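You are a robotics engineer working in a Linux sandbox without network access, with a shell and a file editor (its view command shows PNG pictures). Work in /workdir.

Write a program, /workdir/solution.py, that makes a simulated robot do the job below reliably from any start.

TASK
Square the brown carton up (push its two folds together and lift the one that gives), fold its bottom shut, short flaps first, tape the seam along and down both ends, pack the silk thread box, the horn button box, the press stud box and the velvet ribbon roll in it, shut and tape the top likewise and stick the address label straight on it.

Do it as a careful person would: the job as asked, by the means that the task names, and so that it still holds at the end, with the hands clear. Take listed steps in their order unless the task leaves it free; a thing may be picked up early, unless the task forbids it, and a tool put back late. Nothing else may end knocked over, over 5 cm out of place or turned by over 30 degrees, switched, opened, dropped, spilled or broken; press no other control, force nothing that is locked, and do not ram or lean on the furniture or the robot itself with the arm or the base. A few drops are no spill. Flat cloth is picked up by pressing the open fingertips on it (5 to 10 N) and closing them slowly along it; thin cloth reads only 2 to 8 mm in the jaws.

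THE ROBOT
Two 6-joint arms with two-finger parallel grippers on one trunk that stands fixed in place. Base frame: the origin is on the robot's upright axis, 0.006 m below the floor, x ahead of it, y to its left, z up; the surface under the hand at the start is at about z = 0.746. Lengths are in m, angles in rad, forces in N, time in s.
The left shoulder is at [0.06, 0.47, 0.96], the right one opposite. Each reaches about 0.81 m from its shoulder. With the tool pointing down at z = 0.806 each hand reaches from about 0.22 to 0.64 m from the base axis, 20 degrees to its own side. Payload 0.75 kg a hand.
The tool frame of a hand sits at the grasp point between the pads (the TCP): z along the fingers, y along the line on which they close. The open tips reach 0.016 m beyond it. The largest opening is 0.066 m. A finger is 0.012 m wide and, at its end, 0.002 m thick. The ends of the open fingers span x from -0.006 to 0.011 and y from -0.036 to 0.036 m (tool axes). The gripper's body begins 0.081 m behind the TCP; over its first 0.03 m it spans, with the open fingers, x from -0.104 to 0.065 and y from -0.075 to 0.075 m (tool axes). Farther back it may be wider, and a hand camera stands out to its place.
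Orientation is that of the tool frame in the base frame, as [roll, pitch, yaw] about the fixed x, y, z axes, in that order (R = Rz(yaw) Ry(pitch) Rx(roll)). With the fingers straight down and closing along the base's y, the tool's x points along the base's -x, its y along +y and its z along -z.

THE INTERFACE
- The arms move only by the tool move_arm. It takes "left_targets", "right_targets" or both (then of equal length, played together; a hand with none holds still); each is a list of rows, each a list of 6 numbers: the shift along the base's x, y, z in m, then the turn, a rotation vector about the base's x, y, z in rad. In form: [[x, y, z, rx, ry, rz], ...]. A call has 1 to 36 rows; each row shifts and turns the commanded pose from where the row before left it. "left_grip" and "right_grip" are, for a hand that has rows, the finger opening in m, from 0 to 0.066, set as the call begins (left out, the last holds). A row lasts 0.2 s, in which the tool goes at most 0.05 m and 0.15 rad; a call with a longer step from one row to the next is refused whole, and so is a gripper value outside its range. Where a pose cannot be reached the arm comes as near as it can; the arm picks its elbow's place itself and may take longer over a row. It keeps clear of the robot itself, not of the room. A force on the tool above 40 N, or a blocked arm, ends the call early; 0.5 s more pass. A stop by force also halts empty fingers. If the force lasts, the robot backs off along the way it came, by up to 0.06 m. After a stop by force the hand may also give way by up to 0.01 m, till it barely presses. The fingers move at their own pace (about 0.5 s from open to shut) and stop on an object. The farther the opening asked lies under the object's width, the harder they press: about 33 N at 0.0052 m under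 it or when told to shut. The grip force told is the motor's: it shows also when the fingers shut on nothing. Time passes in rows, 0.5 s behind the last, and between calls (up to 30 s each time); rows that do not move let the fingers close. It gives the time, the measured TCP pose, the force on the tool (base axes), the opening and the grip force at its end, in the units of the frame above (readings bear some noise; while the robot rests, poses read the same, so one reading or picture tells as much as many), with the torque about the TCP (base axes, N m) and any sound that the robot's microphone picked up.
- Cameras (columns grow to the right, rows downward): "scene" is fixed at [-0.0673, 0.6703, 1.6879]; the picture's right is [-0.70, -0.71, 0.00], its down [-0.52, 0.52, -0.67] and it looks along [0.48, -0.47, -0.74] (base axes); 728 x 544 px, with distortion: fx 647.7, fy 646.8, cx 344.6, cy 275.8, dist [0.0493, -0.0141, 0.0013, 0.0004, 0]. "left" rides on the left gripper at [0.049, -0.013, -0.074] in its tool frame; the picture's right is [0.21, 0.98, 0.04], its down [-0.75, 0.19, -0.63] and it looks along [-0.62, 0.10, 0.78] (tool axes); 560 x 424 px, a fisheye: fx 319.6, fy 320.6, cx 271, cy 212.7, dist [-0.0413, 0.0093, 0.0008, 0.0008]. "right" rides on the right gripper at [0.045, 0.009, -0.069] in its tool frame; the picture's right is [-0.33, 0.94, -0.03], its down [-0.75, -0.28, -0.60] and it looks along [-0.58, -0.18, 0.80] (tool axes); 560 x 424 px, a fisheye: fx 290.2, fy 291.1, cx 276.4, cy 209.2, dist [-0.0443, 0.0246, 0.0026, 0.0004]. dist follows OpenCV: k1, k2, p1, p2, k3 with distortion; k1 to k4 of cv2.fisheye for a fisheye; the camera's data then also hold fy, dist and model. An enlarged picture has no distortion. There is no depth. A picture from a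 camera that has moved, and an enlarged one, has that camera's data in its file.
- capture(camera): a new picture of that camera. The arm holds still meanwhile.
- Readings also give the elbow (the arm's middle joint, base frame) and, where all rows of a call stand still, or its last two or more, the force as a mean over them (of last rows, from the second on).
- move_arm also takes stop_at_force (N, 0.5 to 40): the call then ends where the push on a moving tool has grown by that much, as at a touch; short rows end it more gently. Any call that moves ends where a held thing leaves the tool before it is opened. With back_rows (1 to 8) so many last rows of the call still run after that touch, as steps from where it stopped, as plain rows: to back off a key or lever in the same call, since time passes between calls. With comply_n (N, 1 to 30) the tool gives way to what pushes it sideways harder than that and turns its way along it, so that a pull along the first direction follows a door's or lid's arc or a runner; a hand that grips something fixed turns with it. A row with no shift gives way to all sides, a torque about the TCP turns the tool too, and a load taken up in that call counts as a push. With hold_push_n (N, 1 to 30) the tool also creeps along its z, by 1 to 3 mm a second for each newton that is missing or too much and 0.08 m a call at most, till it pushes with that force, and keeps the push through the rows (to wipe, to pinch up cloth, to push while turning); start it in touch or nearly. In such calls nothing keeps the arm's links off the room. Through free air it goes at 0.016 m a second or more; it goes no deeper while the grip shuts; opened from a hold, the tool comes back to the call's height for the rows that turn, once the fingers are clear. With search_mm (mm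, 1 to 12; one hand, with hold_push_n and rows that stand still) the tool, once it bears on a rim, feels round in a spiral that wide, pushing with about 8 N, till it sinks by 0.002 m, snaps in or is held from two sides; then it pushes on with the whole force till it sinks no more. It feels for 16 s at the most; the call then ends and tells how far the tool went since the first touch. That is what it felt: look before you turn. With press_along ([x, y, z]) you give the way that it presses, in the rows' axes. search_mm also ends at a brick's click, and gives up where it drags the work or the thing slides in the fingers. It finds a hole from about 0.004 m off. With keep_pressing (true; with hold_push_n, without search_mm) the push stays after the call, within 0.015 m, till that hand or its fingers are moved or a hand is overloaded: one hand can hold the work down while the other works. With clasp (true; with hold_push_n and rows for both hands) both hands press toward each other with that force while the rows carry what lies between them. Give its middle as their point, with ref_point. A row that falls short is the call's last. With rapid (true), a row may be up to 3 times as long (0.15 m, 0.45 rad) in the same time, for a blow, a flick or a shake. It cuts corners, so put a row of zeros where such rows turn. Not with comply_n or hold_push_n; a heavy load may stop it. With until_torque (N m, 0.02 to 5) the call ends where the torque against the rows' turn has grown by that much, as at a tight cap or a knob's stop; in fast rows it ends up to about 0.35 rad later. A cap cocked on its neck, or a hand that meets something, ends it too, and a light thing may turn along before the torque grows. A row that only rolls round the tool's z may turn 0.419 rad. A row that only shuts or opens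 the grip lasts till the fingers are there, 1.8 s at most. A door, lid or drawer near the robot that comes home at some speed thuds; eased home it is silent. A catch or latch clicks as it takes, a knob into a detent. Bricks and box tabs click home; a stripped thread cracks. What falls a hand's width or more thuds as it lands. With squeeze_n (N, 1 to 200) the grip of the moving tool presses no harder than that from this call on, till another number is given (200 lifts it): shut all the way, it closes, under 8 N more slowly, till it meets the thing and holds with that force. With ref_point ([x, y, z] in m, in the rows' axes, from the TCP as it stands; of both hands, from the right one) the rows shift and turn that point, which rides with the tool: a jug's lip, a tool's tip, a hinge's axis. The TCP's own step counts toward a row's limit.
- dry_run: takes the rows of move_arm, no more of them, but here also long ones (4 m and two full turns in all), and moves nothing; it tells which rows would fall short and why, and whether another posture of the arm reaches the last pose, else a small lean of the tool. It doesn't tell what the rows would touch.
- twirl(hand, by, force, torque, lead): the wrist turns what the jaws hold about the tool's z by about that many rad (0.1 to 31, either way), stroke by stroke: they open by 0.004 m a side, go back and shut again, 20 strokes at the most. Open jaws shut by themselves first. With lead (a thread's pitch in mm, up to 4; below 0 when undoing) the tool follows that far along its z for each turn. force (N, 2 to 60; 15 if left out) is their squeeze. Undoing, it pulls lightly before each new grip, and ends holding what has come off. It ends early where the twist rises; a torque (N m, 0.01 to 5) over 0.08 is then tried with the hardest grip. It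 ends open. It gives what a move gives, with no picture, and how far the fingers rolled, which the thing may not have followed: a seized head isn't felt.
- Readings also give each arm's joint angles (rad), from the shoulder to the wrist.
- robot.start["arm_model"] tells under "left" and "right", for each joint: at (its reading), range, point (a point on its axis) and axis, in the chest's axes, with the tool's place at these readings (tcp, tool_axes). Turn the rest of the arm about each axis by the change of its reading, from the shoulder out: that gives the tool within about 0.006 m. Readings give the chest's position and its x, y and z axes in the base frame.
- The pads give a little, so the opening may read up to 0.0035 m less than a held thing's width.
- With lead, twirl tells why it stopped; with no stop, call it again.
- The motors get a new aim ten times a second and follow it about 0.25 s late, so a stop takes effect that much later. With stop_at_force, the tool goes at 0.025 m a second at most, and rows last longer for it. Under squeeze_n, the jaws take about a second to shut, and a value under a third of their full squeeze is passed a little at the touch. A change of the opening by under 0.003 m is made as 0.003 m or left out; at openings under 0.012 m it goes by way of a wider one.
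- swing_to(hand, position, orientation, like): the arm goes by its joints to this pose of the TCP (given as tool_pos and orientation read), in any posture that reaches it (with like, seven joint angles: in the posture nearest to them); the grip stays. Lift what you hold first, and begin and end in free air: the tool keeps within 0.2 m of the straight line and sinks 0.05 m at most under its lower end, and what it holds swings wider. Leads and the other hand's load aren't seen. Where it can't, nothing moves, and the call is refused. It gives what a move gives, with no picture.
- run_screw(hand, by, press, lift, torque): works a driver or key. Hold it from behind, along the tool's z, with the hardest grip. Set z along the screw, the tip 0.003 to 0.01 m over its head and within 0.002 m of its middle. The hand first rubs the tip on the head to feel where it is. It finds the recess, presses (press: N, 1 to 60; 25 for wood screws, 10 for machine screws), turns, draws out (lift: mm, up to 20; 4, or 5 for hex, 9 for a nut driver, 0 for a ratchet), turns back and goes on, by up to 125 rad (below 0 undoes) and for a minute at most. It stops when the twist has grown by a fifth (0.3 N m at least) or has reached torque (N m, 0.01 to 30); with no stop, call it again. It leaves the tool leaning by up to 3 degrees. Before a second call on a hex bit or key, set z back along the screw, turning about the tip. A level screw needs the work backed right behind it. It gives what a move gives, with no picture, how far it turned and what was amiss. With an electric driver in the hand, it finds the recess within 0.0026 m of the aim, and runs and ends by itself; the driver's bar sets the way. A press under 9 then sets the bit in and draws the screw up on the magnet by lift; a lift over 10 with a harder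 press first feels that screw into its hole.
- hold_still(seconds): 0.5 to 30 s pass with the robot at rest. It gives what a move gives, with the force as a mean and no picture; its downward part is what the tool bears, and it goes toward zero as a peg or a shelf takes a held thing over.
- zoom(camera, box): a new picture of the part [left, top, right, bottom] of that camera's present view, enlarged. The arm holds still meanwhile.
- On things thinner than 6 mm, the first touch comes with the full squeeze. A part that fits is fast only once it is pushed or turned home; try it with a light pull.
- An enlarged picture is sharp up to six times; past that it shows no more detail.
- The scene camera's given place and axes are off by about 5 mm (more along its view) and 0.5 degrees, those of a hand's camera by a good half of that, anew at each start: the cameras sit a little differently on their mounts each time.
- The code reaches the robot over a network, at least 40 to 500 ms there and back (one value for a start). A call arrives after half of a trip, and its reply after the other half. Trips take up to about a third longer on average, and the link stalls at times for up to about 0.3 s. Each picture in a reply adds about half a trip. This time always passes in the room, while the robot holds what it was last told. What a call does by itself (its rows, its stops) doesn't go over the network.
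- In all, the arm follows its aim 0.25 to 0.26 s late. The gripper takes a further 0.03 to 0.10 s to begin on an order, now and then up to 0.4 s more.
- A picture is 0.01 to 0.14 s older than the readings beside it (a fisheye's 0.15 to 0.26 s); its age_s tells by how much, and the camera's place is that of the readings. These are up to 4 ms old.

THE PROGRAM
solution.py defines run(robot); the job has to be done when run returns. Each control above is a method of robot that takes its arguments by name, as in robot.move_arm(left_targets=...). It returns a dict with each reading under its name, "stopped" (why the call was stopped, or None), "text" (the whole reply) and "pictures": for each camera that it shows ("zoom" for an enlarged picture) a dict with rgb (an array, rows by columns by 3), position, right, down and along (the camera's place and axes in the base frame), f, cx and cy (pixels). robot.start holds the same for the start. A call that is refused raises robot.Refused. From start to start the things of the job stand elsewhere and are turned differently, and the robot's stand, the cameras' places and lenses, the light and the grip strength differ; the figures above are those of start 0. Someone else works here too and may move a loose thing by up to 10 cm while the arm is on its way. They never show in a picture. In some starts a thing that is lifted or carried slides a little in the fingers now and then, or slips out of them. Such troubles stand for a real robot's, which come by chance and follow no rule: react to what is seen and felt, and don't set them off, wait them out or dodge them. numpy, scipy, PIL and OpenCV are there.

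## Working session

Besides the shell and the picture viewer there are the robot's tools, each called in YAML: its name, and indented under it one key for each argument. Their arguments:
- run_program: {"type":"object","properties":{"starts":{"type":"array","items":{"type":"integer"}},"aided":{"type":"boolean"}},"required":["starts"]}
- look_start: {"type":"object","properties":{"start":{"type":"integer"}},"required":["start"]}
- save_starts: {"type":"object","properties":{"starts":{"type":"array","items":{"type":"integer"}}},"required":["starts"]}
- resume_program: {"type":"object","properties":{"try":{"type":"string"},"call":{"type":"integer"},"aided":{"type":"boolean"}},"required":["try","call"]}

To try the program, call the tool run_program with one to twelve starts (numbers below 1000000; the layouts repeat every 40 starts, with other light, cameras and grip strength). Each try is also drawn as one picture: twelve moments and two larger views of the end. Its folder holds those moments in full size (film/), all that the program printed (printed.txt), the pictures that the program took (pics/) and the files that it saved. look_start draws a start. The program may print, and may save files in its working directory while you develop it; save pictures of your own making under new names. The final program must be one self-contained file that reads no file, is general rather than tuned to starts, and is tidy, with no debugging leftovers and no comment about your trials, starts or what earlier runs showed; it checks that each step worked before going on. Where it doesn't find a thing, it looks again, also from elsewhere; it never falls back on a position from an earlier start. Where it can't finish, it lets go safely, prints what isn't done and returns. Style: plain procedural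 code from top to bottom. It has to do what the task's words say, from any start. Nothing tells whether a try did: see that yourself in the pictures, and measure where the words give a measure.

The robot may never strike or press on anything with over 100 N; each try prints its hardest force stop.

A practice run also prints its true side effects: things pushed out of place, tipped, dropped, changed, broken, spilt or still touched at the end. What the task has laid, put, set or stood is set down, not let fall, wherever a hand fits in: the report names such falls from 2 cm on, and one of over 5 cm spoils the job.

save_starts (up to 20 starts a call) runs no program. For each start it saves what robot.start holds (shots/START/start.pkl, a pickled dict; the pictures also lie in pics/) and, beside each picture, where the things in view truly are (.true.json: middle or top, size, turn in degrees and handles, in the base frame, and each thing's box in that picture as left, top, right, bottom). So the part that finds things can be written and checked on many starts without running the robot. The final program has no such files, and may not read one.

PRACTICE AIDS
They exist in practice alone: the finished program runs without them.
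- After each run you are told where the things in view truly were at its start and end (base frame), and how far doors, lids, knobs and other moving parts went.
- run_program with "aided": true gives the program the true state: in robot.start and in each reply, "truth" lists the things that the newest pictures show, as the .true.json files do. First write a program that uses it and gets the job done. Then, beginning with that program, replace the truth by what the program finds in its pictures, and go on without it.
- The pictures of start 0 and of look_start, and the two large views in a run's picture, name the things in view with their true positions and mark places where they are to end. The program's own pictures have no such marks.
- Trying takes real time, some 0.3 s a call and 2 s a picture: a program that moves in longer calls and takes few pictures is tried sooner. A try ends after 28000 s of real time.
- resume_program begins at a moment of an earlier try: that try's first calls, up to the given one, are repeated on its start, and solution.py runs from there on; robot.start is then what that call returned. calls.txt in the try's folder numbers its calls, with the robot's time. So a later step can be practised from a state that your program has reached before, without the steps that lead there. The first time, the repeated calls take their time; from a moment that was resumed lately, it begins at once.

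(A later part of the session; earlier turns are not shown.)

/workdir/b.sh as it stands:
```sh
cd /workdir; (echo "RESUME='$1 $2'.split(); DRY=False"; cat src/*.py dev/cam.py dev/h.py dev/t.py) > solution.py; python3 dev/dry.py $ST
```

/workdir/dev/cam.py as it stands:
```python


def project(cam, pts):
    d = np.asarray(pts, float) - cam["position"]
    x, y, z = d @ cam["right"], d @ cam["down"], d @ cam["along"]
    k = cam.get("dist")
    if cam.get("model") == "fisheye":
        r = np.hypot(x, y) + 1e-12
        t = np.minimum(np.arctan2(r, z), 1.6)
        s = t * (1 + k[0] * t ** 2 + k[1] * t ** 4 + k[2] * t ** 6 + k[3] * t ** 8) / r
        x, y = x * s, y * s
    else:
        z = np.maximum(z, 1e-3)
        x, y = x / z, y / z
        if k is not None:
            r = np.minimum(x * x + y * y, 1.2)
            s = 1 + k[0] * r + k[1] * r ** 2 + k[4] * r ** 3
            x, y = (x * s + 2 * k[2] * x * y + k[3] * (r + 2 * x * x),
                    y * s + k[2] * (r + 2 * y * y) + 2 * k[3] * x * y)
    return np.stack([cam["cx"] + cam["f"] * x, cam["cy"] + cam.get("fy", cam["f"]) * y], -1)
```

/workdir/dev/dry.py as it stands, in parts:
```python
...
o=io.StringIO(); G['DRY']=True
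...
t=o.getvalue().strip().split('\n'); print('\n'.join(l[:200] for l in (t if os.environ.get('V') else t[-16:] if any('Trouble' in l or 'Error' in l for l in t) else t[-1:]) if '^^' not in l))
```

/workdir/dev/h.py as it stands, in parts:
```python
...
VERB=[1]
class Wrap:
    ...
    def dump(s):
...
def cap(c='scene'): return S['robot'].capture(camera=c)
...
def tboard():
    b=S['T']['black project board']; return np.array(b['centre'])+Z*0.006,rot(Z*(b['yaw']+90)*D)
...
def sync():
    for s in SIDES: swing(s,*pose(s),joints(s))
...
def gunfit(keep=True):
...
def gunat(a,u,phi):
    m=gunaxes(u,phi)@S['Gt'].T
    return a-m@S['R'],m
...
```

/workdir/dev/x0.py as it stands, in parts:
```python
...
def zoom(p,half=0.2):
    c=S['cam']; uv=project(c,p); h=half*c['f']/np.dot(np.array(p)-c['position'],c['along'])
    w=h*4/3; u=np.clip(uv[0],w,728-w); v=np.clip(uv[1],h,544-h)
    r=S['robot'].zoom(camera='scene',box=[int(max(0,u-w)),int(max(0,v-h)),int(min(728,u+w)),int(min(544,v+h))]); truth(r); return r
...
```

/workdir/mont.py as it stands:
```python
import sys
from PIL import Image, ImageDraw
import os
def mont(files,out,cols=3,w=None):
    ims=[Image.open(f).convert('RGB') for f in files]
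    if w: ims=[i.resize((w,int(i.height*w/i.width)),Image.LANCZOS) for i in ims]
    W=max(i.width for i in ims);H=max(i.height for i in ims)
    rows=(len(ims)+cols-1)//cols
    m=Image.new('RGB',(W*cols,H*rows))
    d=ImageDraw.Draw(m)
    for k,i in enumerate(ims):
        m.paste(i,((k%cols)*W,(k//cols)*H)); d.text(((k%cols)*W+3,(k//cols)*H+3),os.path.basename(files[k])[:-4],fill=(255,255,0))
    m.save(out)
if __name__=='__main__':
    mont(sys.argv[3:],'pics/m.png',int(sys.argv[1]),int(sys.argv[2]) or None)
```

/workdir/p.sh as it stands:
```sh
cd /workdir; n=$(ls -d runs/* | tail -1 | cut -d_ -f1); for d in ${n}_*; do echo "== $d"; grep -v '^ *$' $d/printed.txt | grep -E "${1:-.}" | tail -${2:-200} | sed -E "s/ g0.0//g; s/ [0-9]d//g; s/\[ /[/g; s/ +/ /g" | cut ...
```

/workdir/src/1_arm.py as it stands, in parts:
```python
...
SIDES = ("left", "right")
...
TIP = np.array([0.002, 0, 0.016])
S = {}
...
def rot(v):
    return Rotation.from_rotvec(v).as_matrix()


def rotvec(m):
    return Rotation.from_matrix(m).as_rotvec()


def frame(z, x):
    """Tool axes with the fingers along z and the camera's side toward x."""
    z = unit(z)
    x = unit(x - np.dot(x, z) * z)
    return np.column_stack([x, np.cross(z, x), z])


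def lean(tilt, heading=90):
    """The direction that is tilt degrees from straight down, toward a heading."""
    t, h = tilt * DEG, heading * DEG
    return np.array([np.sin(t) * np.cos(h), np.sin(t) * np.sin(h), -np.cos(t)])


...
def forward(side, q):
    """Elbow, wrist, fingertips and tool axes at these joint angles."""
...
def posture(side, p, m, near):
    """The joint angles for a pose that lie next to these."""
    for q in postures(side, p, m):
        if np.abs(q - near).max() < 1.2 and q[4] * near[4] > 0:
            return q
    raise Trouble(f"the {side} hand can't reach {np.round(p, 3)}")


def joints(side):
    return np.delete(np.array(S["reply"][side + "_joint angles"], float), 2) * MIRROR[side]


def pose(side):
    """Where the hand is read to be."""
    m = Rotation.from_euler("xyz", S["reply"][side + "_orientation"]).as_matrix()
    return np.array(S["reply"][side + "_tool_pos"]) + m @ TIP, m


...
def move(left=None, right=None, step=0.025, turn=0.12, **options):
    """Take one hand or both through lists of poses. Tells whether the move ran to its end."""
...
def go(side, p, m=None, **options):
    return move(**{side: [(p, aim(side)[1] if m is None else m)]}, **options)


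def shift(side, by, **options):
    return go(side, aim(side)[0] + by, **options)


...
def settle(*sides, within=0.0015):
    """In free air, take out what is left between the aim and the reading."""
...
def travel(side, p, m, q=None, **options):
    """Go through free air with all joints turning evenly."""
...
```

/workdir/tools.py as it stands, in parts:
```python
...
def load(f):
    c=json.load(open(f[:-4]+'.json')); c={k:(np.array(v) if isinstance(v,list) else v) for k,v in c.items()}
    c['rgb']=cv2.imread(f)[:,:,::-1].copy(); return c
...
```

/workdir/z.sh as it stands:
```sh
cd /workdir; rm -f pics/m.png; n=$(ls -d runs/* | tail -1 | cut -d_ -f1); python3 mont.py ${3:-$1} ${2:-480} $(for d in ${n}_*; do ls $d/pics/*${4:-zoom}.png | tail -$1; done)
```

```bash
cd /workdir && sh p.sh && sh z.sh 3 600
```

```text
== runs/053_start9
 gun slip [-4 0 1] roller in carton [ -3 -122 21] axis [-1. -0.1 0. ] H 
160 R[469 -277 1074] e[3 -3 -10] F[2 -3 -10] g21.6 | W87.8 c[330,-164,871] y-67 t90 BB=90 FB=90 LB=90 RB=90 
 gun slip [3 0 0] roller in carton [ -3 -120 27] axis [-1. 0.04 0.04] H 
161 R[463 -266 1112] e[-1 0 -9] F[-4 -4 -7] g21.6 | W87.8 c[331,-165,869] y-67 t90 BB=90 FB=90 LB=90 RB=90 
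 gun slip [0 -1 0] roller in carton [-8 -96 71] axis [-1. 0.01 0.04] H 
162 R[463 -261 1103] e[1 2 4] F[4 0 10] g21.6 heard: rip 
 gun slip [3 -1 -2] roller in carton [ 3 -85 65] axis [-1. 0.08 0.01] H 
163 R[454 -241 1104] e[0 -1 5] F[-4 -4 0] g21.6 heard: rip 
 gun slip [3 -1 -1] roller in carton [ 1 -65 65] axis [-1. 0.07 0.02] H 
164 R[443 -218 1104] e[0 -1 5] F[-3 -5 0] g21.6 heard: rip 
 gun slip [2 -1 -1] roller in carton [-1 -42 65] axis [-1. 0.04 0.01] H 
165 R[434 -194 1105] e[-1 0 6] F[-2 -6 0] g21.6 heard: rip 
 gun slip [1 -1 -1] roller in carton [-1 -16 66] axis [-1. 0.03 0.01] H 
166 L[378 -60 945] e[0 -1 -4] F[-1 0 -5] g50.0 
167 L[443 -75 952] e[0 3 0] F[-13 9 0] 
168 L[442 -78 950] e[-1 1 -1] F[-13 11 0] 
169 L[443 -80 952] e[0 -1 1] F[-6 5 1] 
170 L[444 -83 924] e[2 -4 14] F[-1 3 8] 
171 R[403 -116 1115] e[1 -2 11] F[-1 -7 3] g21.6 heard: rip, rip 
 gun slip [1 -1 -1] roller in carton [0 18 65] axis [-1. 0.03 0. ] H 
172 R[377 -51 1113] e[2 -2 12] F[-2 -7 4] g21.6 heard: rip, rip 
 gun slip [1 -2 1] roller in carton [1 47 65] axis [-1. 0.03 -0. ] H 
173 R[351 13 1103] e[2 -2 10] F[0 -11 2] g22.0 heard: rip, rip 
 gun slip [1 -1 2] roller in carton [2 83 64] axis [-1. 0.02 0. ] H 
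175 R[325 65 1082] e[-3 1 22] F[1 15 12] g22.7 heard: rip 
 gun slip [-1 -2 7] roller in carton [-1 101 65] axis [-1. -0.01 0.02] H 
176 R[332 54 1081] e[0 -1 21] F[0 14 10] g22.7 heard: rip 
 gun slip [-1 -2 6] roller in carton [0 89 64] axis [-1. -0. 0.02] H 
177 R[334 49 1081] e[0 -2 21] F[-1 14 11] g22.7 
 gun slip [-1 -3 7] roller in carton [-1 83 64] axis [-1. 0.01 0.02] H 
178 R[336 46 1081] e[1 -2 21] F[0 13 11] g22.7 
 gun slip [-1 -2 7] roller in carton [0 79 64] axis [-1. 0. 0.02] H 
179 R[337 42 1080] e[0 -2 21] F[0 14 11] g22.7 
 gun slip [-1 -2 7] roller in carton [1 76 64] axis [-1. -0.01 0.02] H 
181 R[338 45 1059] e[2 -1 19] F[1 5 14] g25.9 heard: rip 
 gun slip [-8 -6 14] roller in carton [-10 54 66] axis [-0.99 -0.04 0.16] H 
183 R[366 -27 1170] e[30 -73 131] 37d F[3 12 1] g21.6 heard: rip, snap | W87.8 c[330,-166,869] y-67 t90 BB=90 FB=90 LB=90 RB=90 
184 R[371 -40 1182] e[-1 2 -10] F[4 11 1] g21.6 
 gun slip [-2 -3 -1] roller in carton [-11 131 137] axis [-1. -0.03 0.07] H 
185 R[525 -419 1135] e[-1 -1 -7] F[-7 2 -8] g21.6 
 gun slip [-1 1 -2] roller in carton [ -1 -214 125] axis [-1. -0.01 0. ] H 
END 186 552
```

View /workdir/pics/m.png

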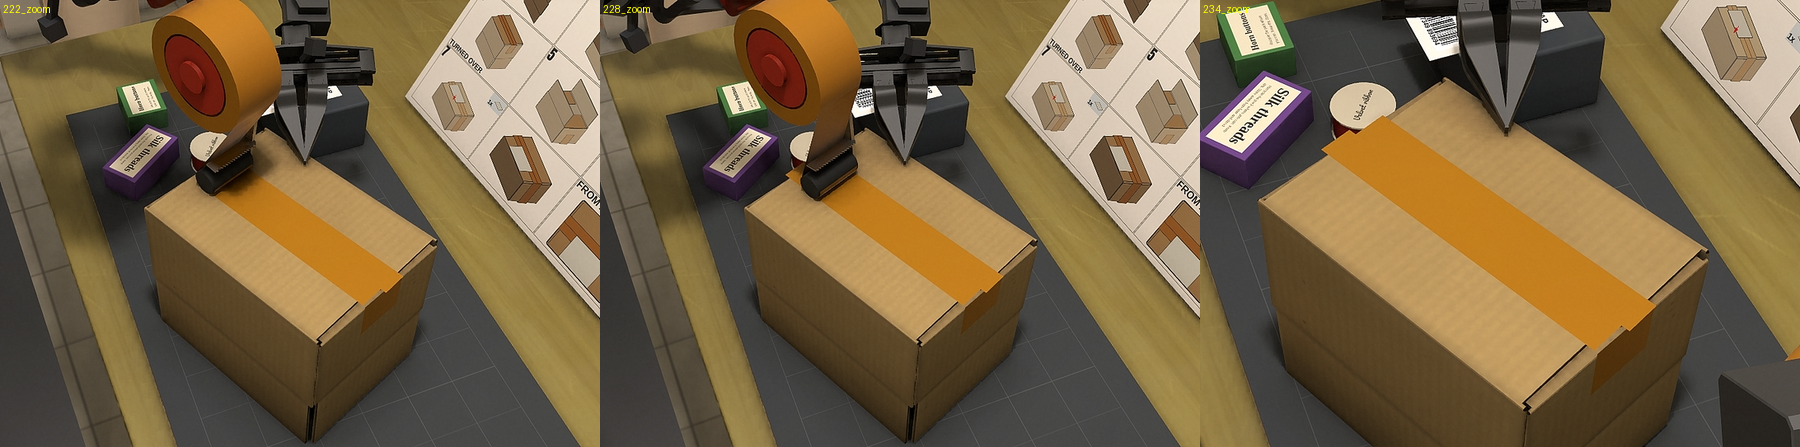

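```bash
cd /workdir && ls runs/053_start9/pics | tail -5 && python3 - <<'E'
import cv2,glob
f=sorted(glob.glob('runs/053_start9/pics/*zoom.png'))[-1]; a=cv2.imread(f); print(a.shape)
g=sorted(glob.glob('runs/053_start9/pics/*left.png'))[-1]; b=cv2.imread(g); print(g,b.shape)
import numpy as np
h=700
a=cv2.resize(a,None,fx=h/a.shape[0],fy=h/a.shape[0]); b=cv2.resize(b,None,fx=h/b.shape[0],fy=h/b.shape[0])
cv2.imwrite('pics/m.png',np.hstack([a[:h],b[:h]]))
E
```

```text
228_zoom.png
230_left.json
230_left.png
234_zoom.json
234_zoom.png
(543, 728, 3)
runs/053_start9/pics/230_left.png (424, 560, 3)
```

View /workdir/pics/m.png

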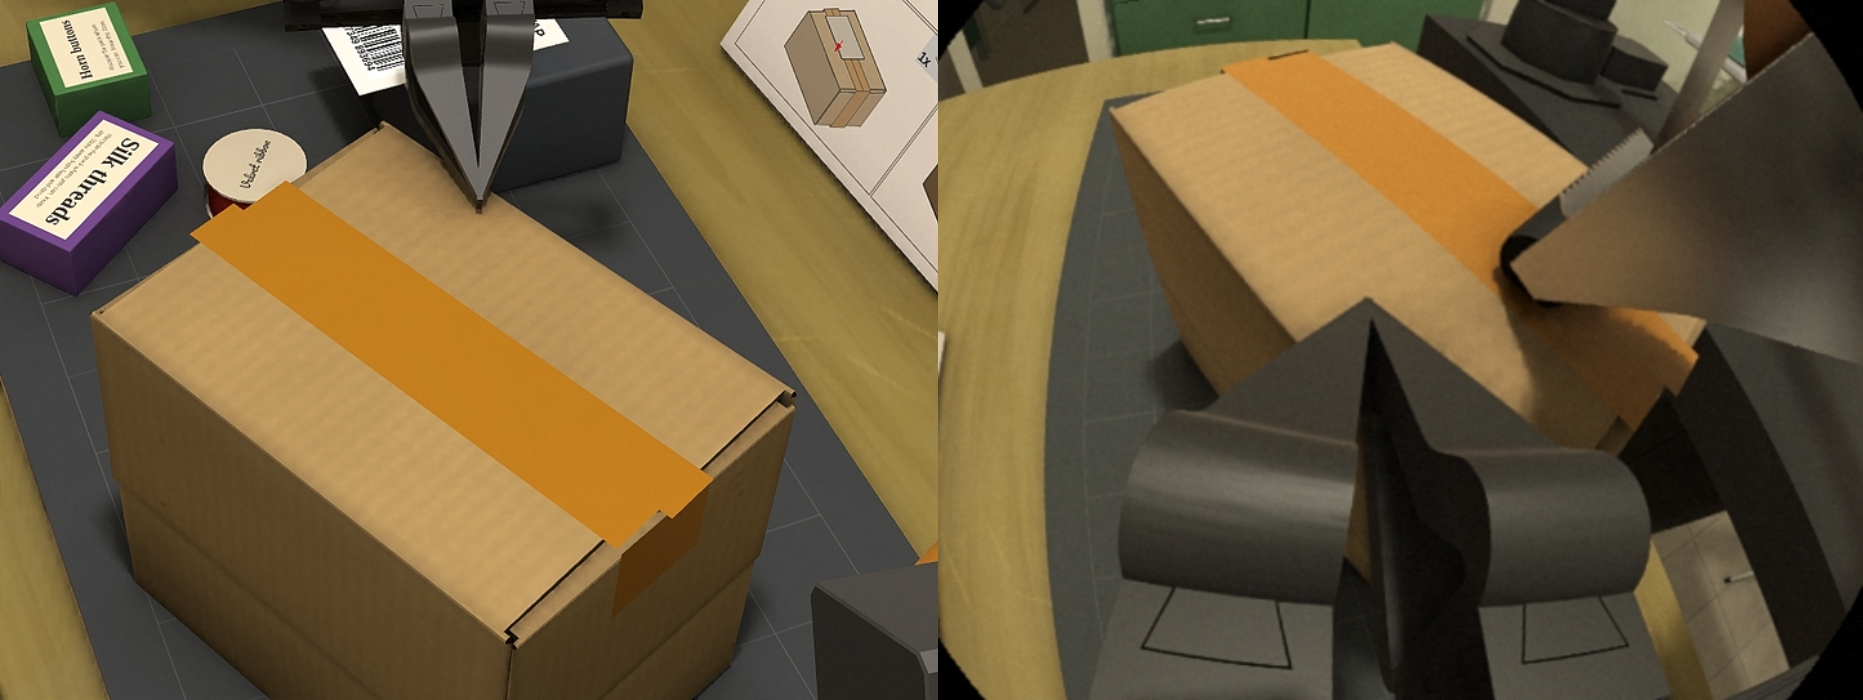

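```bash
cd /workdir && cat > dev/t.py <<'E'
def main(robot):
    c=np.array([0.4025,-0.1385,0.869]); K=rot(Z*22.3*D); x,y=K[:,0],K[:,1]; top=c+Z*0.0525
    at=lambda s,h,phi,l=0:gunat(top+y*s/1000+Z*(h+7)/1000+x*l/1000,y,phi)
    def to(*a,step=0.006): move(right=[at(*v) for v in a],step=step,turn=0.06); gunfit(False)
    to((115,5,-30)); to((145,15,-30)); to((145,-25,-30))
    for s in (130,124,118,112,106,100,94): to((s,-25,-30))
    cap('left'); to((100,-45,-30)); to((100,-20,-30))
    to((140,-25,-30),(150,0,-25),(150,50,-20)); to((100,90,-10),(-100,80,5),(-220,60,20),step=0.02)
    shift('left',Z*0.06); go('left',top+y*0.25+Z*0.03,frame(lean(70,-70),Z)); cap('left')
E
sh b.sh 053_start9 173
```

```text
END 191 562
```

resume_program:
  try: "053_start9"
  call: 173
  aided: true

```text
start 9: the program ran to its end; ended at 559 s after 18 calls; force stops 0; side effects: swap gun is still touched; picture: runs/054_start9/film.png
truly, at the start (base frame, m): brown carton middle [0.449, -0.078, 0.745], turned -93.0 degrees; silk thread box middle [0.343, 0.147, 0.76], turned -145.0 degrees; brown carton inside top [0.405, -0.076, 0.821], turned -93.0 degrees; horn button box middle [0.376, 0.245, 0.759], turned 87.0 degrees; press stud box middle [0.566, 0.259, 0.757], turned 161.0 degrees; velvet ribbon roll middle [0.427, 0.128, 0.757], turned 50.0 degrees; address label middle [0.535, 0.143, 0.818], turned -93.0 degrees; label feeder middle [0.561, 0.142, 0.78], turned -93.0 degrees; brown carton front bottom flap middle [0.361, -0.074, 0.745], turned to 0.0 degrees (shut 90.0, open 0.0); brown carton left bottom flap middle [0.366, -0.044, 0.751], turned to 0.0 degrees (shut 90.0, open 0.0); brown carton back bottom flap middle [0.353, -0.223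, 0.754], turned to 0.0 degrees (shut 90.0, open 0.0); brown carton left wall middle [0.451, -0.048, 0.751], turned to 2.0 degrees (shut 90.0, open 0.0); brown carton right bottom flap middle [0.356, -0.254, 0.747], turned to -0.0 degrees (shut 90.0, open 0.0); black project board middle [0.441, -0.153, 0.737], turned -93.0 degrees; brown carton back wall middle [0.442, -0.228, 0.754], turned to 178.0 degrees (shut 90.0, open 0.0); brown carton right wall middle [0.44, -0.258, 0.747], turned to 2.0 degrees (shut 90.0, open 0.0)
truly, at the end (base frame, m): brown carton middle [0.346, -0.19, 0.869], turned -64.0 degrees; silk thread box middle [0.343, 0.147, 0.76], turned -145.0 degrees; brown carton inside top [0.415, -0.156, 0.914], turned -64.0 degrees; horn button box middle [0.376, 0.245, 0.759], turned 87.0 degrees; press stud box middle [0.566, 0.259, 0.757], turned 161.0 degrees; velvet ribbon roll middle [0.427, 0.128, 0.757], turned 50.0 degrees; address label middle [0.535, 0.143, 0.818], turned -93.0 degrees; red tape gun middle [0.525, -0.427, 1.106], turned 107.0 degrees; brown carton left wall middle [0.37, -0.062, 0.869], turned to 87.8 degrees (shut 90.0, open 0.0); brown carton left bottom flap middle [0.385, -0.097, 0.916], turned to 90.0 degrees (shut 90.0, open 0.0); brown carton left top flap middle [0.37, -0.062, 0.785], turned to 0.0 degrees (shut 90.0, open 0.0); brown carton back bottom flap middle [0.452, -0.144, 0.92], turned to 90.3 degrees (shut 90.0, open 0.0); brown carton front bottom flap middle [0.381, -0.173, 0.92], turned to 90.2 degrees (shut 90.0, open 0.0); brown carton back wall middle [0.487, -0.127, 0.869], turned to 92.2 degrees (shut 90.0, open 0.0); label feeder middle [0.561, 0.142, 0.78], turned -93.0 degrees; brown carton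 right bottom flap middle [0.448, -0.22, 0.916], turned to 90.0 degrees (shut 90.0, open 0.0)
truly, parts that move: brown carton front bottom flap turns from 90 (shut) to 0 (open) degrees: 0 at the start, 0 to 90.3 on the way, 90.2 at the end; brown carton left bottom flap turns from 90 (shut) to 0 (open) degrees: 0 at the start, 0 to 90 on the way, 90 at the end; brown carton back bottom flap turns from 90 (shut) to 0 (open) degrees: 0 at the start, 0 to 90.3 on the way, 90.3 at the end; brown carton left wall turns from 90 (shut) to 0 (open) degrees: 2 at the start, 2 to 87.8 on the way, 87.8 at the end; brown carton right bottom flap turns from 90 (shut) to 0 (open) degrees: -0 at the start, -0 to 90 on the way, 90 at the end; brown carton back wall turns from 90 (shut) to 0 (open) degrees: 178 at the start, 92.2 to 178 on the way, 92.2 at the end; brown carton right wall turns from 90 (shut) to 0 (open) degrees: 2 at the start, 2 to 87.8 on the way, 87.8 at the end; brown carton front top flap turns from 90 (shut) to 0 (open) degrees: 1 at the start, 0.9 to 1 on the way, 0.9 at the end
```

```bash
cd /workdir && sh p.sh && sh z.sh 2 600 2 left
```

```text
== runs/054_start9
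174 R[344 27 1104] e[1 -1 6] F[-2 -12 0] g21.6 heard: rip 
 gun slip [1 -2 2] roller in carton [-2 100 65] axis [-1. 0.03 0.02] H 
175 R[330 58 1101] e[-2 1 -8] F[-2 -16 -8] g21.6 
 gun slip [0 -1 1] roller in carton [-6 142 59] axis [-1. 0.03 0.04] H 
176 R[328 58 1059] e[-4 1 -10] F[2 16 -2] g21.6 
 gun slip [0 -1 1] roller in carton [-7 141 17] axis [-1. 0.03 0.04] H 
177 R[334 44 1057] e[-3 1 -11] F[1 16 -2] g21.6 
 gun slip [1 -2 1] roller in carton [-8 126 16] axis [-1. 0.04 0.03] H 
178 R[335 40 1059] e[-4 3 -9] F[2 17 -2] g21.6 heard: snap 
 gun slip [0 -2 1] roller in carton [-8 126 16] axis [-1. 0.03 0.04] H 
179 R[336 37 1058] e[-6 5 -10] F[1 17 -2] g21.6 | W87.8 c[331,-167,869] y-67 t90 BB=90 FB=90 LB=90 RB=90 
 gun slip [0 -1 -1] roller in carton [-8 128 13] axis [-1. 0.02 0.04] H 
180 R[338 30 1058] e[-6 4 -10] F[0 15 -2] g21.6 | W87.8 c[336,-174,869] y-66 t90 BB=90 FB=90 LB=90 RB=90 
 gun slip [1 -2 -1] roller in carton [-8 127 14] axis [-1. 0.06 0.03] H 
181 R[338 26 1058] e[-9 6 -10] F[0 17 -3] g22.0 | W87.8 c[337,-176,869] y-66 t90 BB=90 FB=90 LB=90 RB=90 
 gun slip [1 -1 -1] roller in carton [-6 129 13] axis [-1. 0.07 0.02] H 
182 R[342 20 1057] e[-7 5 -11] F[1 15 -3] g22.0 | W87.8 c[342,-184,869] y-65 t90 BB=90 FB=90 LB=90 RB=90 
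 gun slip [0 -1 -1] roller in carton [-7 129 12] axis [-1. 0.06 0.03] H 
183 R[344 15 1058] e[-7 5 -10] F[1 16 -3] g22.0 | W87.8 c[346,-189,869] y-64 t90 BB=90 FB=90 LB=90 RB=90 
 gun slip [0 -1 -1] roller in carton [-6 129 13] axis [-1. 0.07 0.04] H 
185 R[343 18 1044] e[-6 3 -4] F[-1 4 1] g22.0 | W87.8 c[346,-190,869] y-64 t90 BB=90 FB=90 LB=90 RB=90 
 gun slip [1 -1 -1] roller in carton [-2 130 -1] axis [-1. 0.09 0.02] H 
186 R[343 18 1066] e[-5 4 -7] F[0 0 -9] g22.0 
 gun slip [1 -1 -1] roller in carton [-3 128 22] axis [-1. 0.09 0.02] H 
187 R[339 36 1141] e[-1 2 -10] F[1 1 -8] g22.0 
 gun slip [0 -1 -1] roller in carton [ 2 176 90] axis [-1. 0.09 0.03] H 
188 R[527 -419 1137] e[1 0 -6] F[-7 2 -8] g21.6 
 gun slip [-1 3 -2] roller in carton [-10 -190 125] axis [-1. 0.08 -0.04] H 
189 L[443 -80 970] e[0 -1 1] F[2 -2 -4] 
190 L[308 93 944] e[0 0 -7] F[5 -4 -5] 
END 191 559
```

View /workdir/pics/m.png

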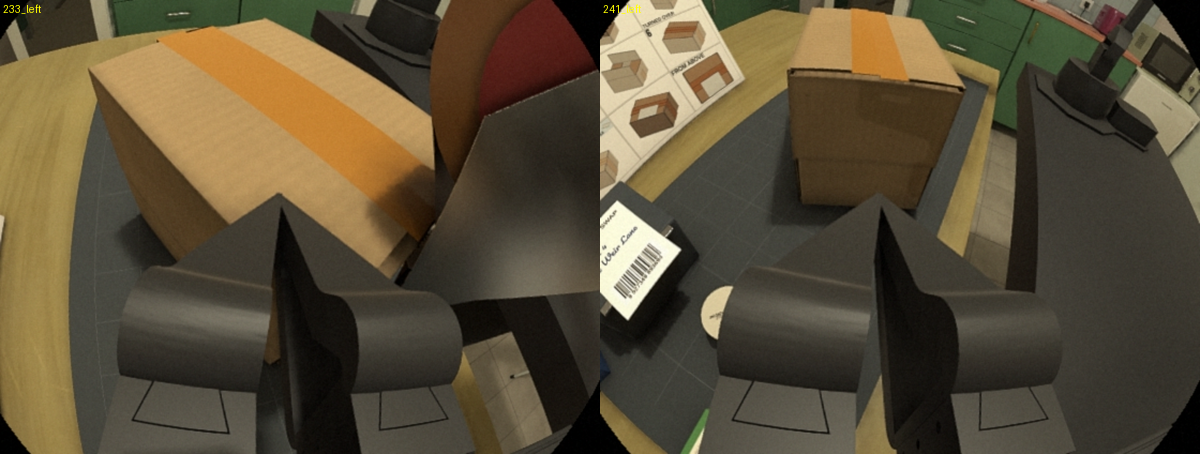

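```bash
cd /workdir && python3 - <<'E'
import pickle,numpy as np
for r in ('053','054'):
  f=open(f'runs/{r}_start9/state.pkl','rb'); last=None
  while True:
    try: i,d=pickle.load(f)
    except EOFError: break
    if i==last or (r=='053' and not 164<i<175): continue
    last=i; x=d['reply']; print(r,i,np.round(np.array(x['left_tool_pos'])*1000,1),np.round(x['left_contact_force'],1),np.round(d['left']['sent'][0]*1000),np.round(x['left_orientation'],3))
E
cat /tmp/reach.py; cat dev/x0.py | head -60
```

```text
053 165 [375.5 -51.5 937.3] [ 2.2 -2.5 13.1] [378. -60. 911.] [-3.134 -0.826 -1.204]
053 166 [373.5 -47.7 955.5] [-0.8 -0.1 -5.1] [379. -62. 983.] [-3.136 -0.777 -1.215]
053 167 [447.9 -61.  956.6] [-13.    9.3  -0.2] [445. -79. 963.] [-3.131 -1.13  -1.927]
053 168 [447.5 -63.5 955.2] [-12.6  11.    0.4] [442. -84. 962.] [ 3.138 -1.132 -1.916]
053 169 [448.4 -65.2 957.2] [-6.5  4.6  1.4] [444. -83. 963.] [-3.138 -1.134 -1.927]
053 170 [449.6 -68.  928.3] [-1.2  3.   8. ] [444. -83. 915.] [-3.108 -1.156 -1.953]
053 171 [449.6 -68.1 928.2] [-2.8  2.4  7.9] [444. -83. 915.] [-3.11  -1.157 -1.951]
053 172 [449.6 -68.2 928.2] [-2.6  2.9  8.5] [444. -83. 915.] [-3.11  -1.157 -1.951]
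053 173 [449.6 -68.2 928.2] [-2.4  3.2 10. ] [444. -83. 915.] [-3.11  -1.157 -1.951]
053 174 [449.6 -68.2 928.2] [-2.4  3.2 10. ] [444. -83. 915.] [-3.11  -1.157 -1.951]
054 173 [449.5 -68.4 928.2] [-2.5  3.2  8.5] [444. -83. 915.] [-3.11  -1.157 -1.951]
054 174 [449.5 -68.4 928.3] [-3.4  2.9  9.2] [444. -83. 915.] [-3.11  -1.157 -1.951]
054 175 [449.5 -68.4 928.3] [-2.8  2.7  9.3] [444. -83. 915.] [-3.11  -1.159 -1.951]
054 176 [449.5 -68.4 928.3] [-2.1  2.7  8.9] [444. -83. 915.] [-3.11  -1.159 -1.951]
054 177 [449.5 -68.4 928.3] [-2.8  3.2  9.4] [444. -83. 915.] [-3.11  -1.159 -1.951]
054 178 [449.5 -68.4 928.3] [-2.8  2.4  8.9] [444. -83. 915.] [-3.11  -1.159 -1.951]
054 179 [449.4 -68.4 928.3] [-2.9  2.6  8.8] [444. -83. 915.] [-3.112 -1.159 -1.95 ]
054 180 [449.4 -68.4 928.3] [-3.2  3.   8.6] [444. -83. 915.] [-3.112 -1.159 -1.95 ]
054 181 [449.4 -68.5 928.3] [-2.7  2.5  8.3] [444. -83. 915.] [-3.112 -1.159 -1.95 ]
054 182 [449.4 -68.5 928.3] [-2.6  3.4  8.9] [444. -83. 915.] [-3.112 -1.159 -1.95 ]
054 183 [449.4 -68.5 928.3] [-2.6  3.9  8.3] [444. -83. 915.] [-3.113 -1.159 -1.948]
054 184 [449.4 -68.5 928.3] [-2.6  3.9  8.3] [444. -83. 915.] [-3.113 -1.159 -1.948]
054 185 [449.4 -68.5 928.3] [-2.9  3.   8.3] [444. -83. 915.] [-3.113 -1.159 -1.948]
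054 186 [449.4 -68.5 928.3] [-3.2  1.9  9.2] [444. -83. 915.] [-3.113 -1.159 -1.948]
054 187 [449.4 -68.5 928.3] [-2.8  2.7  8.9] [444. -83. 915.] [-3.113 -1.159 -1.948]
054 188 [449.4 -68.6 928.3] [-2.6  3.  10.2] [444. -83. 915.] [-3.113 -1.159 -1.948]
054 189 [448.2 -65.3 975. ] [ 1.9 -1.7 -4.5] [ 442.  -81. 1012.] [-3.126 -1.133 -1.941]
054 190 [302.5 108.  948.2] [ 5.1 -4.5 -4.8] [307.  92. 962.] [-3.117 -1.21  -1.251]
054 191 [302.5 108.  948.2] [ 5.1 -4.5 -4.8] [307.  92. 962.] [-3.117 -1.21  -1.251]
exec(open('/workdir/src/1_arm.py').read()); D=DEG
np.set_printoptions(precision=2,suppress=True,linewidth=200)
m0=frame(lean(32,0),-X); Gt=m0.T; R=m0.T@np.array([0.181,-0.034,0.015])
def gunat(a,u,phi):
    c,s=np.cos(phi*D),np.sin(phi*D); m=np.column_stack([-c*Z+s*u,-s*Z-c*u,np.cross(Z,u)])@Gt.T
    return a-m@R,m
path=[(-135,-45,45),(-120,12,35),(-50,12,10),(0,12,0),(108,12,-30),(120,-45,-45),(120,-45,-60)]
for cx,cy in((0.42,-0.12),(0.42,-0.22),(0.48,-0.2),(0.38,-0.38),(0.45,-0.33)):
  for zt in(0.925,0.85):
    for h in(90,120,150,180):
        u=np.array([np.cos(h*D),np.sin(h*D),0]); o=''
        for s,z,phi in path:
            p,m=gunat(np.array([cx,cy,zt])+u*s/1000+Z*z/1000,u,phi); q=postures('right',p,m)
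            d=np.linalg.norm(p-m@(Z*HAND+TIP)-SHOULDER['right'])
            o+=f' {d:.2f}'+(f'({q[0][3]:4.1f},{q[0][4]:3.1f})' if q else '(   no   )')
        print(cx,cy,zt,h,o)
import cv2, pickle, os
np.set_printoptions(precision=4,suppress=True,linewidth=200)
S={}
DOWN=np.diag([-1.,1,-1])
D=np.pi/180
class Wrap:
    def __init__(s,r,n): s.r=r; s.n=n; s.Refused=r.Refused; s.start=r.start; s.f=open('state.pkl','wb')
    def dump(s):
        d={k:v for k,v in S.items() if k!='robot'}; d['r']={k:v for k,v in d['r'].items() if k not in('pictures','truth')}
        pickle.dump((s.n,d),s.f); s.f.flush()
    def __getattr__(s,k):
        def f(**kw):
            s.dump(); s.n+=1; return getattr(s.r,k)(**kw)
        return f
def begin(robot):
    n=0
    if RESUME:
        n=int(RESUME[1]); f=open(f'/workdir/runs/{RESUME[0]}/state.pkl','rb')
        while True:
            i,d=pickle.load(f)
            if i==n: S.update(d); break
    else:
        S['r']=robot.start
        for s in SHOULDER: S[s]=pose(s)
        if robot.start['time']>0:
            l=pickle.load(open('/workdir/runs/010_start7/cmd.pkl','rb')); S.update(l[key(robot.start)])
    S['robot']=Wrap(robot,n)
    if robot.start.get('time',0)>0 and not RESUME: S['robot'].n=65
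def key(r): return (round(r['time'],1),tuple(np.round(r['right_tool_pos'],3)))
def pose(s):
    return np.array(S['r'][s+'_tool_pos']), Rot.from_euler('xyz',S['r'][s+'_orientation']).as_matrix()
def frame(z,x):
    z=unit(z); x=np.array(x,float); x=unit(x-np.dot(x,z)*z); return np.column_stack([x,np.cross(z,x),z])
def framey(z,y):
    z=unit(z); y=np.array(y,float); y=unit(y-np.dot(y,z)*z); return np.column_stack([np.cross(y,z),y,z])
def keep(r): S['r']=r
def report(r,sides):
    for s in sides:
        a,b=pose(s); p,m=S[s]
        print(s[0].upper(),S['robot'].n,a.round(3),'e',((a-p)*1000).round(0),np.degrees(rotvec(b@m.T)).round(1),'F',r[s+'_contact_force'],'g',r[s+'_grip_width'],r['stopped'] or '',
          *[f'{k}: {v}' for k,v in r.items() if not k.startswith(('left_','right_','chest')) and 'allow' not in k and 'stop' not in k and k not in('stopped','text','time','truth','pictures')])
def path(ways,step=0.03,turn=0.14,**k):
    n=len(next(iter(ways.values()))); rows={s:[] for s in ways}; cur={s:S[s] for s in ways}
    for i in range(n):
        d={}
        for s in ways:
            p,m=ways[s][i]; p0,m0=cur[s]; p=p0 if p is None else np.array(p,float); m=m0 if m is None else m
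            d[s]=np.r_[p-p0,rotvec(m@m0.T)]; cur[s]=(p,m)
        c=max(1,int(np.ceil(max(max(np.linalg.norm(v[:3])/step,np.linalg.norm(v[3:])/turn) for v in d.values()))))
        for s in ways: rows[s]+=[[float(x) for x in d[s]/c]]*c
    N=len(rows[s])
    for i in range(0,N,36):
        r=S['robot'].move_arm(**{s+'_targets':rows[s][i:i+36] for s in ways},**k); S['r']=r; S.update(cur)
        report(r,ways)
        if r['stopped'] or 'out of reach' in r['text']:
            for s in ways: S[s]=pose(s)
            break
    keep(r)
    return r
def go(s,p=None,m=None,**k): return path({s:[(p,m)]},**k)
```

```bash
cd /workdir && cat > /tmp/kp.py <<'E'
import pickle,glob
exec(open('/workdir/src/1_arm.py').read())
np.set_printoptions(precision=3,suppress=True,linewidth=200)
def jac(side,q):
    J=np.zeros((6,6)); _,_,p,m=forward(side,q); p=p-m@TIP
    for i in range(6):
        d=np.zeros(6); d[i]=1e-6; _,_,p2,m2=forward(side,q+d); p2=p2-m2@TIP; J[:3,i]=(p2-p)/1e-6; J[3:,i]=rotvec(m2@m.T)/1e-6
    return J
for side in SIDES:
  A=[];B=[];seen=set()
  for fn in sorted(glob.glob('/workdir/runs/0[345]*/state.pkl')):
    f=open(fn,'rb')
    while True:
        try: i,d=pickle.load(f)
        except Exception: break
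        if 'reply' not in d or not isinstance(d.get(side),dict) or 'sent' not in d[side]: continue
        S.update(d); r=d['reply']; q=joints(side); key=tuple(np.round(r[side+'_tool_pos'],3))
        if key in seen or r.get('stopped'): continue
        seen.add(key)
        try: qs=posture(side,*d[side]['sent'],q); qm=posture(side,*pose(side),q)
        except Trouble: continue
        if np.abs(qs-qm).max()>0.2: continue
        A.append(qs-qm); B.append(-jac(side,q).T@np.r_[r[side+'_contact_force'],r[side+'_wrist_torque']])
  A=np.array(A);B=np.array(B); print(side,len(A))
  for j in range(6):
    s=least_squares(lambda v:v[0]*A[:,j]+v[1]-B[:,j],[50,0],loss='soft_l1',f_scale=0.2); print(j,s.x,'res',np.median(np.abs(s.fun)).round(3),'tau range',np.percentile(B[:,j],[2,25,50,75,98]))
E
python3 /tmp/kp.py
```

```text
left 276
0 [22.315 -0.128] res 0.429 tau range [-3.604 -0.577 -0.065  0.296  3.246]
1 [52.424  0.803] res 0.991 tau range [-2.936 -0.916  0.112  1.239  8.216]
2 [48.843  0.455] res 1.795 tau range [-4.158 -1.71   0.44   2.327  6.46 ]
3 [2.581 0.076] res 0.201 tau range [-1.008 -0.213  0.021  0.206  1.303]
4 [0.044 0.227] res 1.148 tau range [-2.869 -0.677  0.258  1.429  2.424]
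5 [ 0.103 -0.01 ] res 0.029 tau range [-0.105 -0.038 -0.006  0.021  0.08 ]
right 475
0 [131.476   0.569] res 0.534 tau range [-3.14  -0.257  0.07   0.535  6.374]
1 [35.693 -0.357] res 0.89 tau range [-3.783 -1.578 -0.198  0.789  4.494]
2 [78.42   0.466] res 1.236 tau range [-3.959 -1.552 -0.262  1.315  3.733]
3 [7.009 0.043] res 0.237 tau range [-0.875 -0.141  0.126  0.357  2.03 ]
4 [6.58  0.091] res 0.729 tau range [-2.39  -0.597  0.134  0.835  3.005]
5 [1.532 0.039] res 0.04 tau range [-0.297 -0.022  0.008  0.044  0.654]
```

```bash
cd /workdir && cat > dev/t.py <<'E'
def main(robot):
    sync(); o,B=tboard(); z=o[2]; log=[]; VERB[0]=0
    for (pl,tl,hl),(pr,tr,hr) in (((0.47,0.22),10,-30),((0.33,-0.38),10,0)),(((0.47,0.22),45,-30),((0.55,-0.37),45,10)),(((0.47,0.22),40,-90),((0.55,-0.37),40,70)):
        mL=frame(lean(tl,hl),lean(90,hl)); mR=frame(lean(tr,hr),lean(90,hr)); PL=np.r_[pl,z]; PR=np.r_[pr,z]
        travel('left',PL+Z*0.12,mL,left_grip=0); travel('right',PR+Z*0.12,mR,right_grip=0)
        move(left=[(PL+Z*0.01,mL)],right=[(PR+Z*0.01,mR)]); settle(*SIDES)
        for s,P,m in(('left',PL,mL),('right',PR,mR)):
            L=[]
            for d in(-5,4,10,16,22,28,36,44,52):
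                if not go(s,P-Z*d/1000,m,step=0.006): break
                r=S['reply']; q=posture(s,*pose(s),joints(s)); qs_=posture(s,*S[s]['sent'],q); L.append((q,qs_,r[s+'_contact_force'],r[s+'_wrist_torque']))
                print(s[0],d,((pose(s)[0]-P)*1000).round(1),((qs_-q)*1000).round(),r[s+'_contact_force'],r[s+'_wrist_torque'])
                if r[s+'_contact_force'][2]>24: break
            log.append((s,L)); go(s,P+Z*0.12,m)
    pickle.dump(log,open('log.pkl','wb'))
E
ST=9 sh b.sh
```

```text
1 L[415 263 983] e[0 0 0] 0d F[1 0 1] g65.9   | W2.0 c[449,-78,745] y-93 t0 
Traceback (most recent call last):
  File "/workdir/solution.py", line 293, in run
  File "/workdir/solution.py", line 356, in main
  File "/workdir/solution.py", line 206, in travel
Trouble: the left hand can't reach [0.47  0.22  0.863]

END 2 0
```

run_program:
  starts: [9]
  aided: true

```text
start 9: the program ran to its end; ended at 2 s after 2 calls; force stops 0; side effects: none; picture: runs/055_start9/film.png
truly, at the start (base frame, m): brown carton middle [0.449, -0.078, 0.745], turned -93.0 degrees; silk thread box middle [0.343, 0.147, 0.76], turned -145.0 degrees; brown carton inside top [0.405, -0.076, 0.821], turned -93.0 degrees; horn button box middle [0.376, 0.245, 0.759], turned 87.0 degrees; press stud box middle [0.566, 0.259, 0.757], turned 161.0 degrees; velvet ribbon roll middle [0.427, 0.128, 0.757], turned 50.0 degrees; address label middle [0.535, 0.143, 0.818], turned -93.0 degrees; label feeder middle [0.561, 0.142, 0.78], turned -93.0 degrees; brown carton front bottom flap middle [0.361, -0.074, 0.745], turned to 0.0 degrees (shut 90.0, open 0.0); brown carton left bottom flap middle [0.366, -0.044, 0.751], turned to 0.0 degrees (shut 90.0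, open 0.0); brown carton back bottom flap middle [0.353, -0.223, 0.754], turned to 0.0 degrees (shut 90.0, open 0.0); brown carton left wall middle [0.451, -0.048, 0.751], turned to 2.0 degrees (shut 90.0, open 0.0); brown carton right bottom flap middle [0.356, -0.254, 0.747], turned to -0.0 degrees (shut 90.0, open 0.0); black project board middle [0.441, -0.153, 0.737], turned -93.0 degrees; brown carton back wall middle [0.442, -0.228, 0.754], turned to 178.0 degrees (shut 90.0, open 0.0); brown carton right wall middle [0.44, -0.258, 0.747], turned to 2.0 degrees (shut 90.0, open 0.0)
truly, at the end (base frame, m): brown carton middle [0.449, -0.078, 0.745], turned -93.0 degrees; silk thread box middle [0.343, 0.147, 0.76], turned -145.0 degrees; brown carton inside top [0.405, -0.076, 0.821], turned -93.0 degrees; horn button box middle [0.376, 0.245, 0.759], turned 87.0 degrees; press stud box middle [0.566, 0.259, 0.757], turned 161.0 degrees; velvet ribbon roll middle [0.427, 0.128, 0.757], turned 50.0 degrees; address label middle [0.535, 0.143, 0.818], turned -93.0 degrees; label feeder middle [0.561, 0.142, 0.78], turned -93.0 degrees; brown carton front bottom flap middle [0.361, -0.074, 0.745], turned to 0.0 degrees (shut 90.0, open 0.0); brown carton left bottom flap middle [0.366, -0.044, 0.751], turned to 0.0 degrees (shut 90.0, open 0.0); brown carton back bottom flap middle [0.353, -0.223, 0.754], turned to 0.0 degrees (shut 90.0, open 0.0); brown carton left wall middle [0.451, -0.048, 0.751], turned to 2.0 degrees (shut 90.0, open 0.0); brown carton right bottom flap middle [0.356, -0.254, 0.747], turned to -0.0 degrees (shut 90.0, open 0.0); black project board middle [0.441, -0.153, 0.737], turned -93.0 degrees; brown carton back wall middle [0.442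, -0.228, 0.754], turned to 178.0 degrees (shut 90.0, open 0.0); brown carton right wall middle [0.44, -0.258, 0.747], turned to 2.0 degrees (shut 90.0, open 0.0)
truly, parts that move: brown carton front bottom flap turns from 90 (shut) to 0 (open) degrees: 0 at the start, 0 to 0 on the way, 0 at the end; brown carton left bottom flap turns from 90 (shut) to 0 (open) degrees: 0 at the start, 0 to 0 on the way, 0 at the end; brown carton back bottom flap turns from 90 (shut) to 0 (open) degrees: 0 at the start, 0 to 0 on the way, 0 at the end; brown carton left wall turns from 90 (shut) to 0 (open) degrees: 2 at the start, 2 to 2 on the way, 2 at the end; brown carton right bottom flap turns from 90 (shut) to 0 (open) degrees: -0 at the start, -0 to -0 on the way, -0 at the end; brown carton back wall turns from 90 (shut) to 0 (open) degrees: 178 at the start, 178 to 178 on the way, 178 at the end; brown carton right wall turns from 90 (shut) to 0 (open) degrees: 2 at the start, 2 to 2 on the way, 2 at the end
```

```bash
cd /workdir && sh p.sh
```

```text
== runs/055_start9
1 L[415 263 982] e[0 0 0] F[0 0 2] g65.9 | W2.0 c[449,-78,745] y-93 t0 
Traceback (most recent call last):
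 File "solution.py", line 293, in run
 File "solution.py", line 356, in main
 File "solution.py", line 206, in travel
<run_path>.Trouble: the left hand can't reach [0.47 0.22 0.863]
END 2 2
```

```bash
cd /workdir && sed -i 's/mL=frame(lean(tl,hl),lean(90,hl)); mR=frame(lean(tr,hr),lean(90,hr))/k=1 if tl==55 else -1; mL=frame(lean(tl,hl),k*lean(90,hl)); mR=frame(lean(tr,hr),k*lean(90,hr))/; s/,45,-30/,32,-30/; s/,45,10/,32,10/; s/,40,-90/,55,-90/; s/(0.55,-0.37),40,70/(0.55,-0.35),55,70/' dev/t.py && ST=9 sh b.sh
```

```text
r -5 [ 0.7 -0.7  4.7] [ 0. -0.  0. -0.  0.  0.] [0.3, 0.2, 0.0] [0.01, 0.0, 0.02]
r 4 [ 1.4 -0.4 -4.1] [-0.  0.  0.  0. -0. -0.] [0.3, 0.2, 0.0] [0.01, 0.0, 0.02]
r 10 [ 3.   0.3 -9.6] [ 0.  0. -0.  0.  0. -0.] [0.3, 0.2, 0.0] [0.01, 0.0, 0.02]
r 16 [  5.4   1.3 -15. ] [-0.  0.  0.  0. -0. -0.] [0.3, 0.2, 0.0] [0.01, 0.0, 0.02]
r 22 [  7.    2.  -20.6] [-0. -0.  0.  0.  0. -0.] [0.3, 0.2, 0.0] [0.01, 0.0, 0.02]
r 28 [  7.    2.1 -26.7] [ 0.  0. -0. -0.  0.  0.] [0.3, 0.2, 0.0] [0.01, 0.0, 0.02]
Traceback (most recent call last):
  File "/workdir/solution.py", line 293, in run
  File "/workdir/solution.py", line 361, in main
  File "/workdir/solution.py", line 168, in go
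  File "/workdir/solution.py", line 152, in move
  File "/workdir/solution.py", line 130, in advance
  File "/workdir/solution.py", line 88, in posture
Trouble: the right hand can't reach [ 0.33  -0.38   0.707]

END 24 30
```

```bash
cd /workdir && sed -i 's/((0.33,-0.38),10,0)/((0.55,-0.37),0,0)/; s/(((0.47,0.22),10,-30)/(((0.47,0.22),0,-30)/; s/,32,-30/,25,-30/; s/,32,10/,30,10/' dev/t.py && ST=9 sh b.sh
```

```text
l -5 [ 7.9 -1.1  9.7] [ 0. -0. -0.  0. -0. -0.] [0.6, 0.0, 1.0] [0.03, -0.02, -0.01]
l 4 [ 7.9 -1.2  0.6] [ 0.  0. -0. -0.  0.  0.] [0.6, 0.0, 1.0] [0.03, -0.02, -0.01]
l 10 [ 8.  -1.2 -5.4] [ 0.  0. -0.  0.  0.  0.] [0.6, 0.0, 1.0] [0.03, -0.02, -0.01]
l 16 [  8.   -1.3 -11.4] [-0.  0. -0.  0.  0. -0.] [0.6, 0.0, 1.0] [0.03, -0.02, -0.01]
l 22 [  8.   -1.4 -17.5] [ 0. -0. -0.  0. -0. -0.] [0.6, 0.0, 1.0] [0.03, -0.02, -0.01]
l 28 [  8.   -1.5 -23.5] [ 0.  0.  0. -0. -0.  0.] [0.6, 0.0, 1.0] [0.03, -0.02, -0.01]
Traceback (most recent call last):
  File "/workdir/solution.py", line 293, in run
  File "/workdir/solution.py", line 361, in main
  File "/workdir/solution.py", line 168, in go
  File "/workdir/solution.py", line 152, in move
  File "/workdir/solution.py", line 130, in advance
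  File "/workdir/solution.py", line 88, in posture
Trouble: the left hand can't reach [0.47  0.22  0.707]

END 40 53
```

```bash
cd /workdir && python3 - <<'E'
s=open('dev/t.py').read()
s=s.replace("                if not go(s,P-Z*d/1000,m,step=0.006): break\n","                try:\n                    if not go(s,P-Z*d/1000,m,step=0.006): break\n                except Trouble: break\n")
open('dev/t.py','w').write(s)
E
ST=9 sh b.sh
```

```text
END 68 99
```

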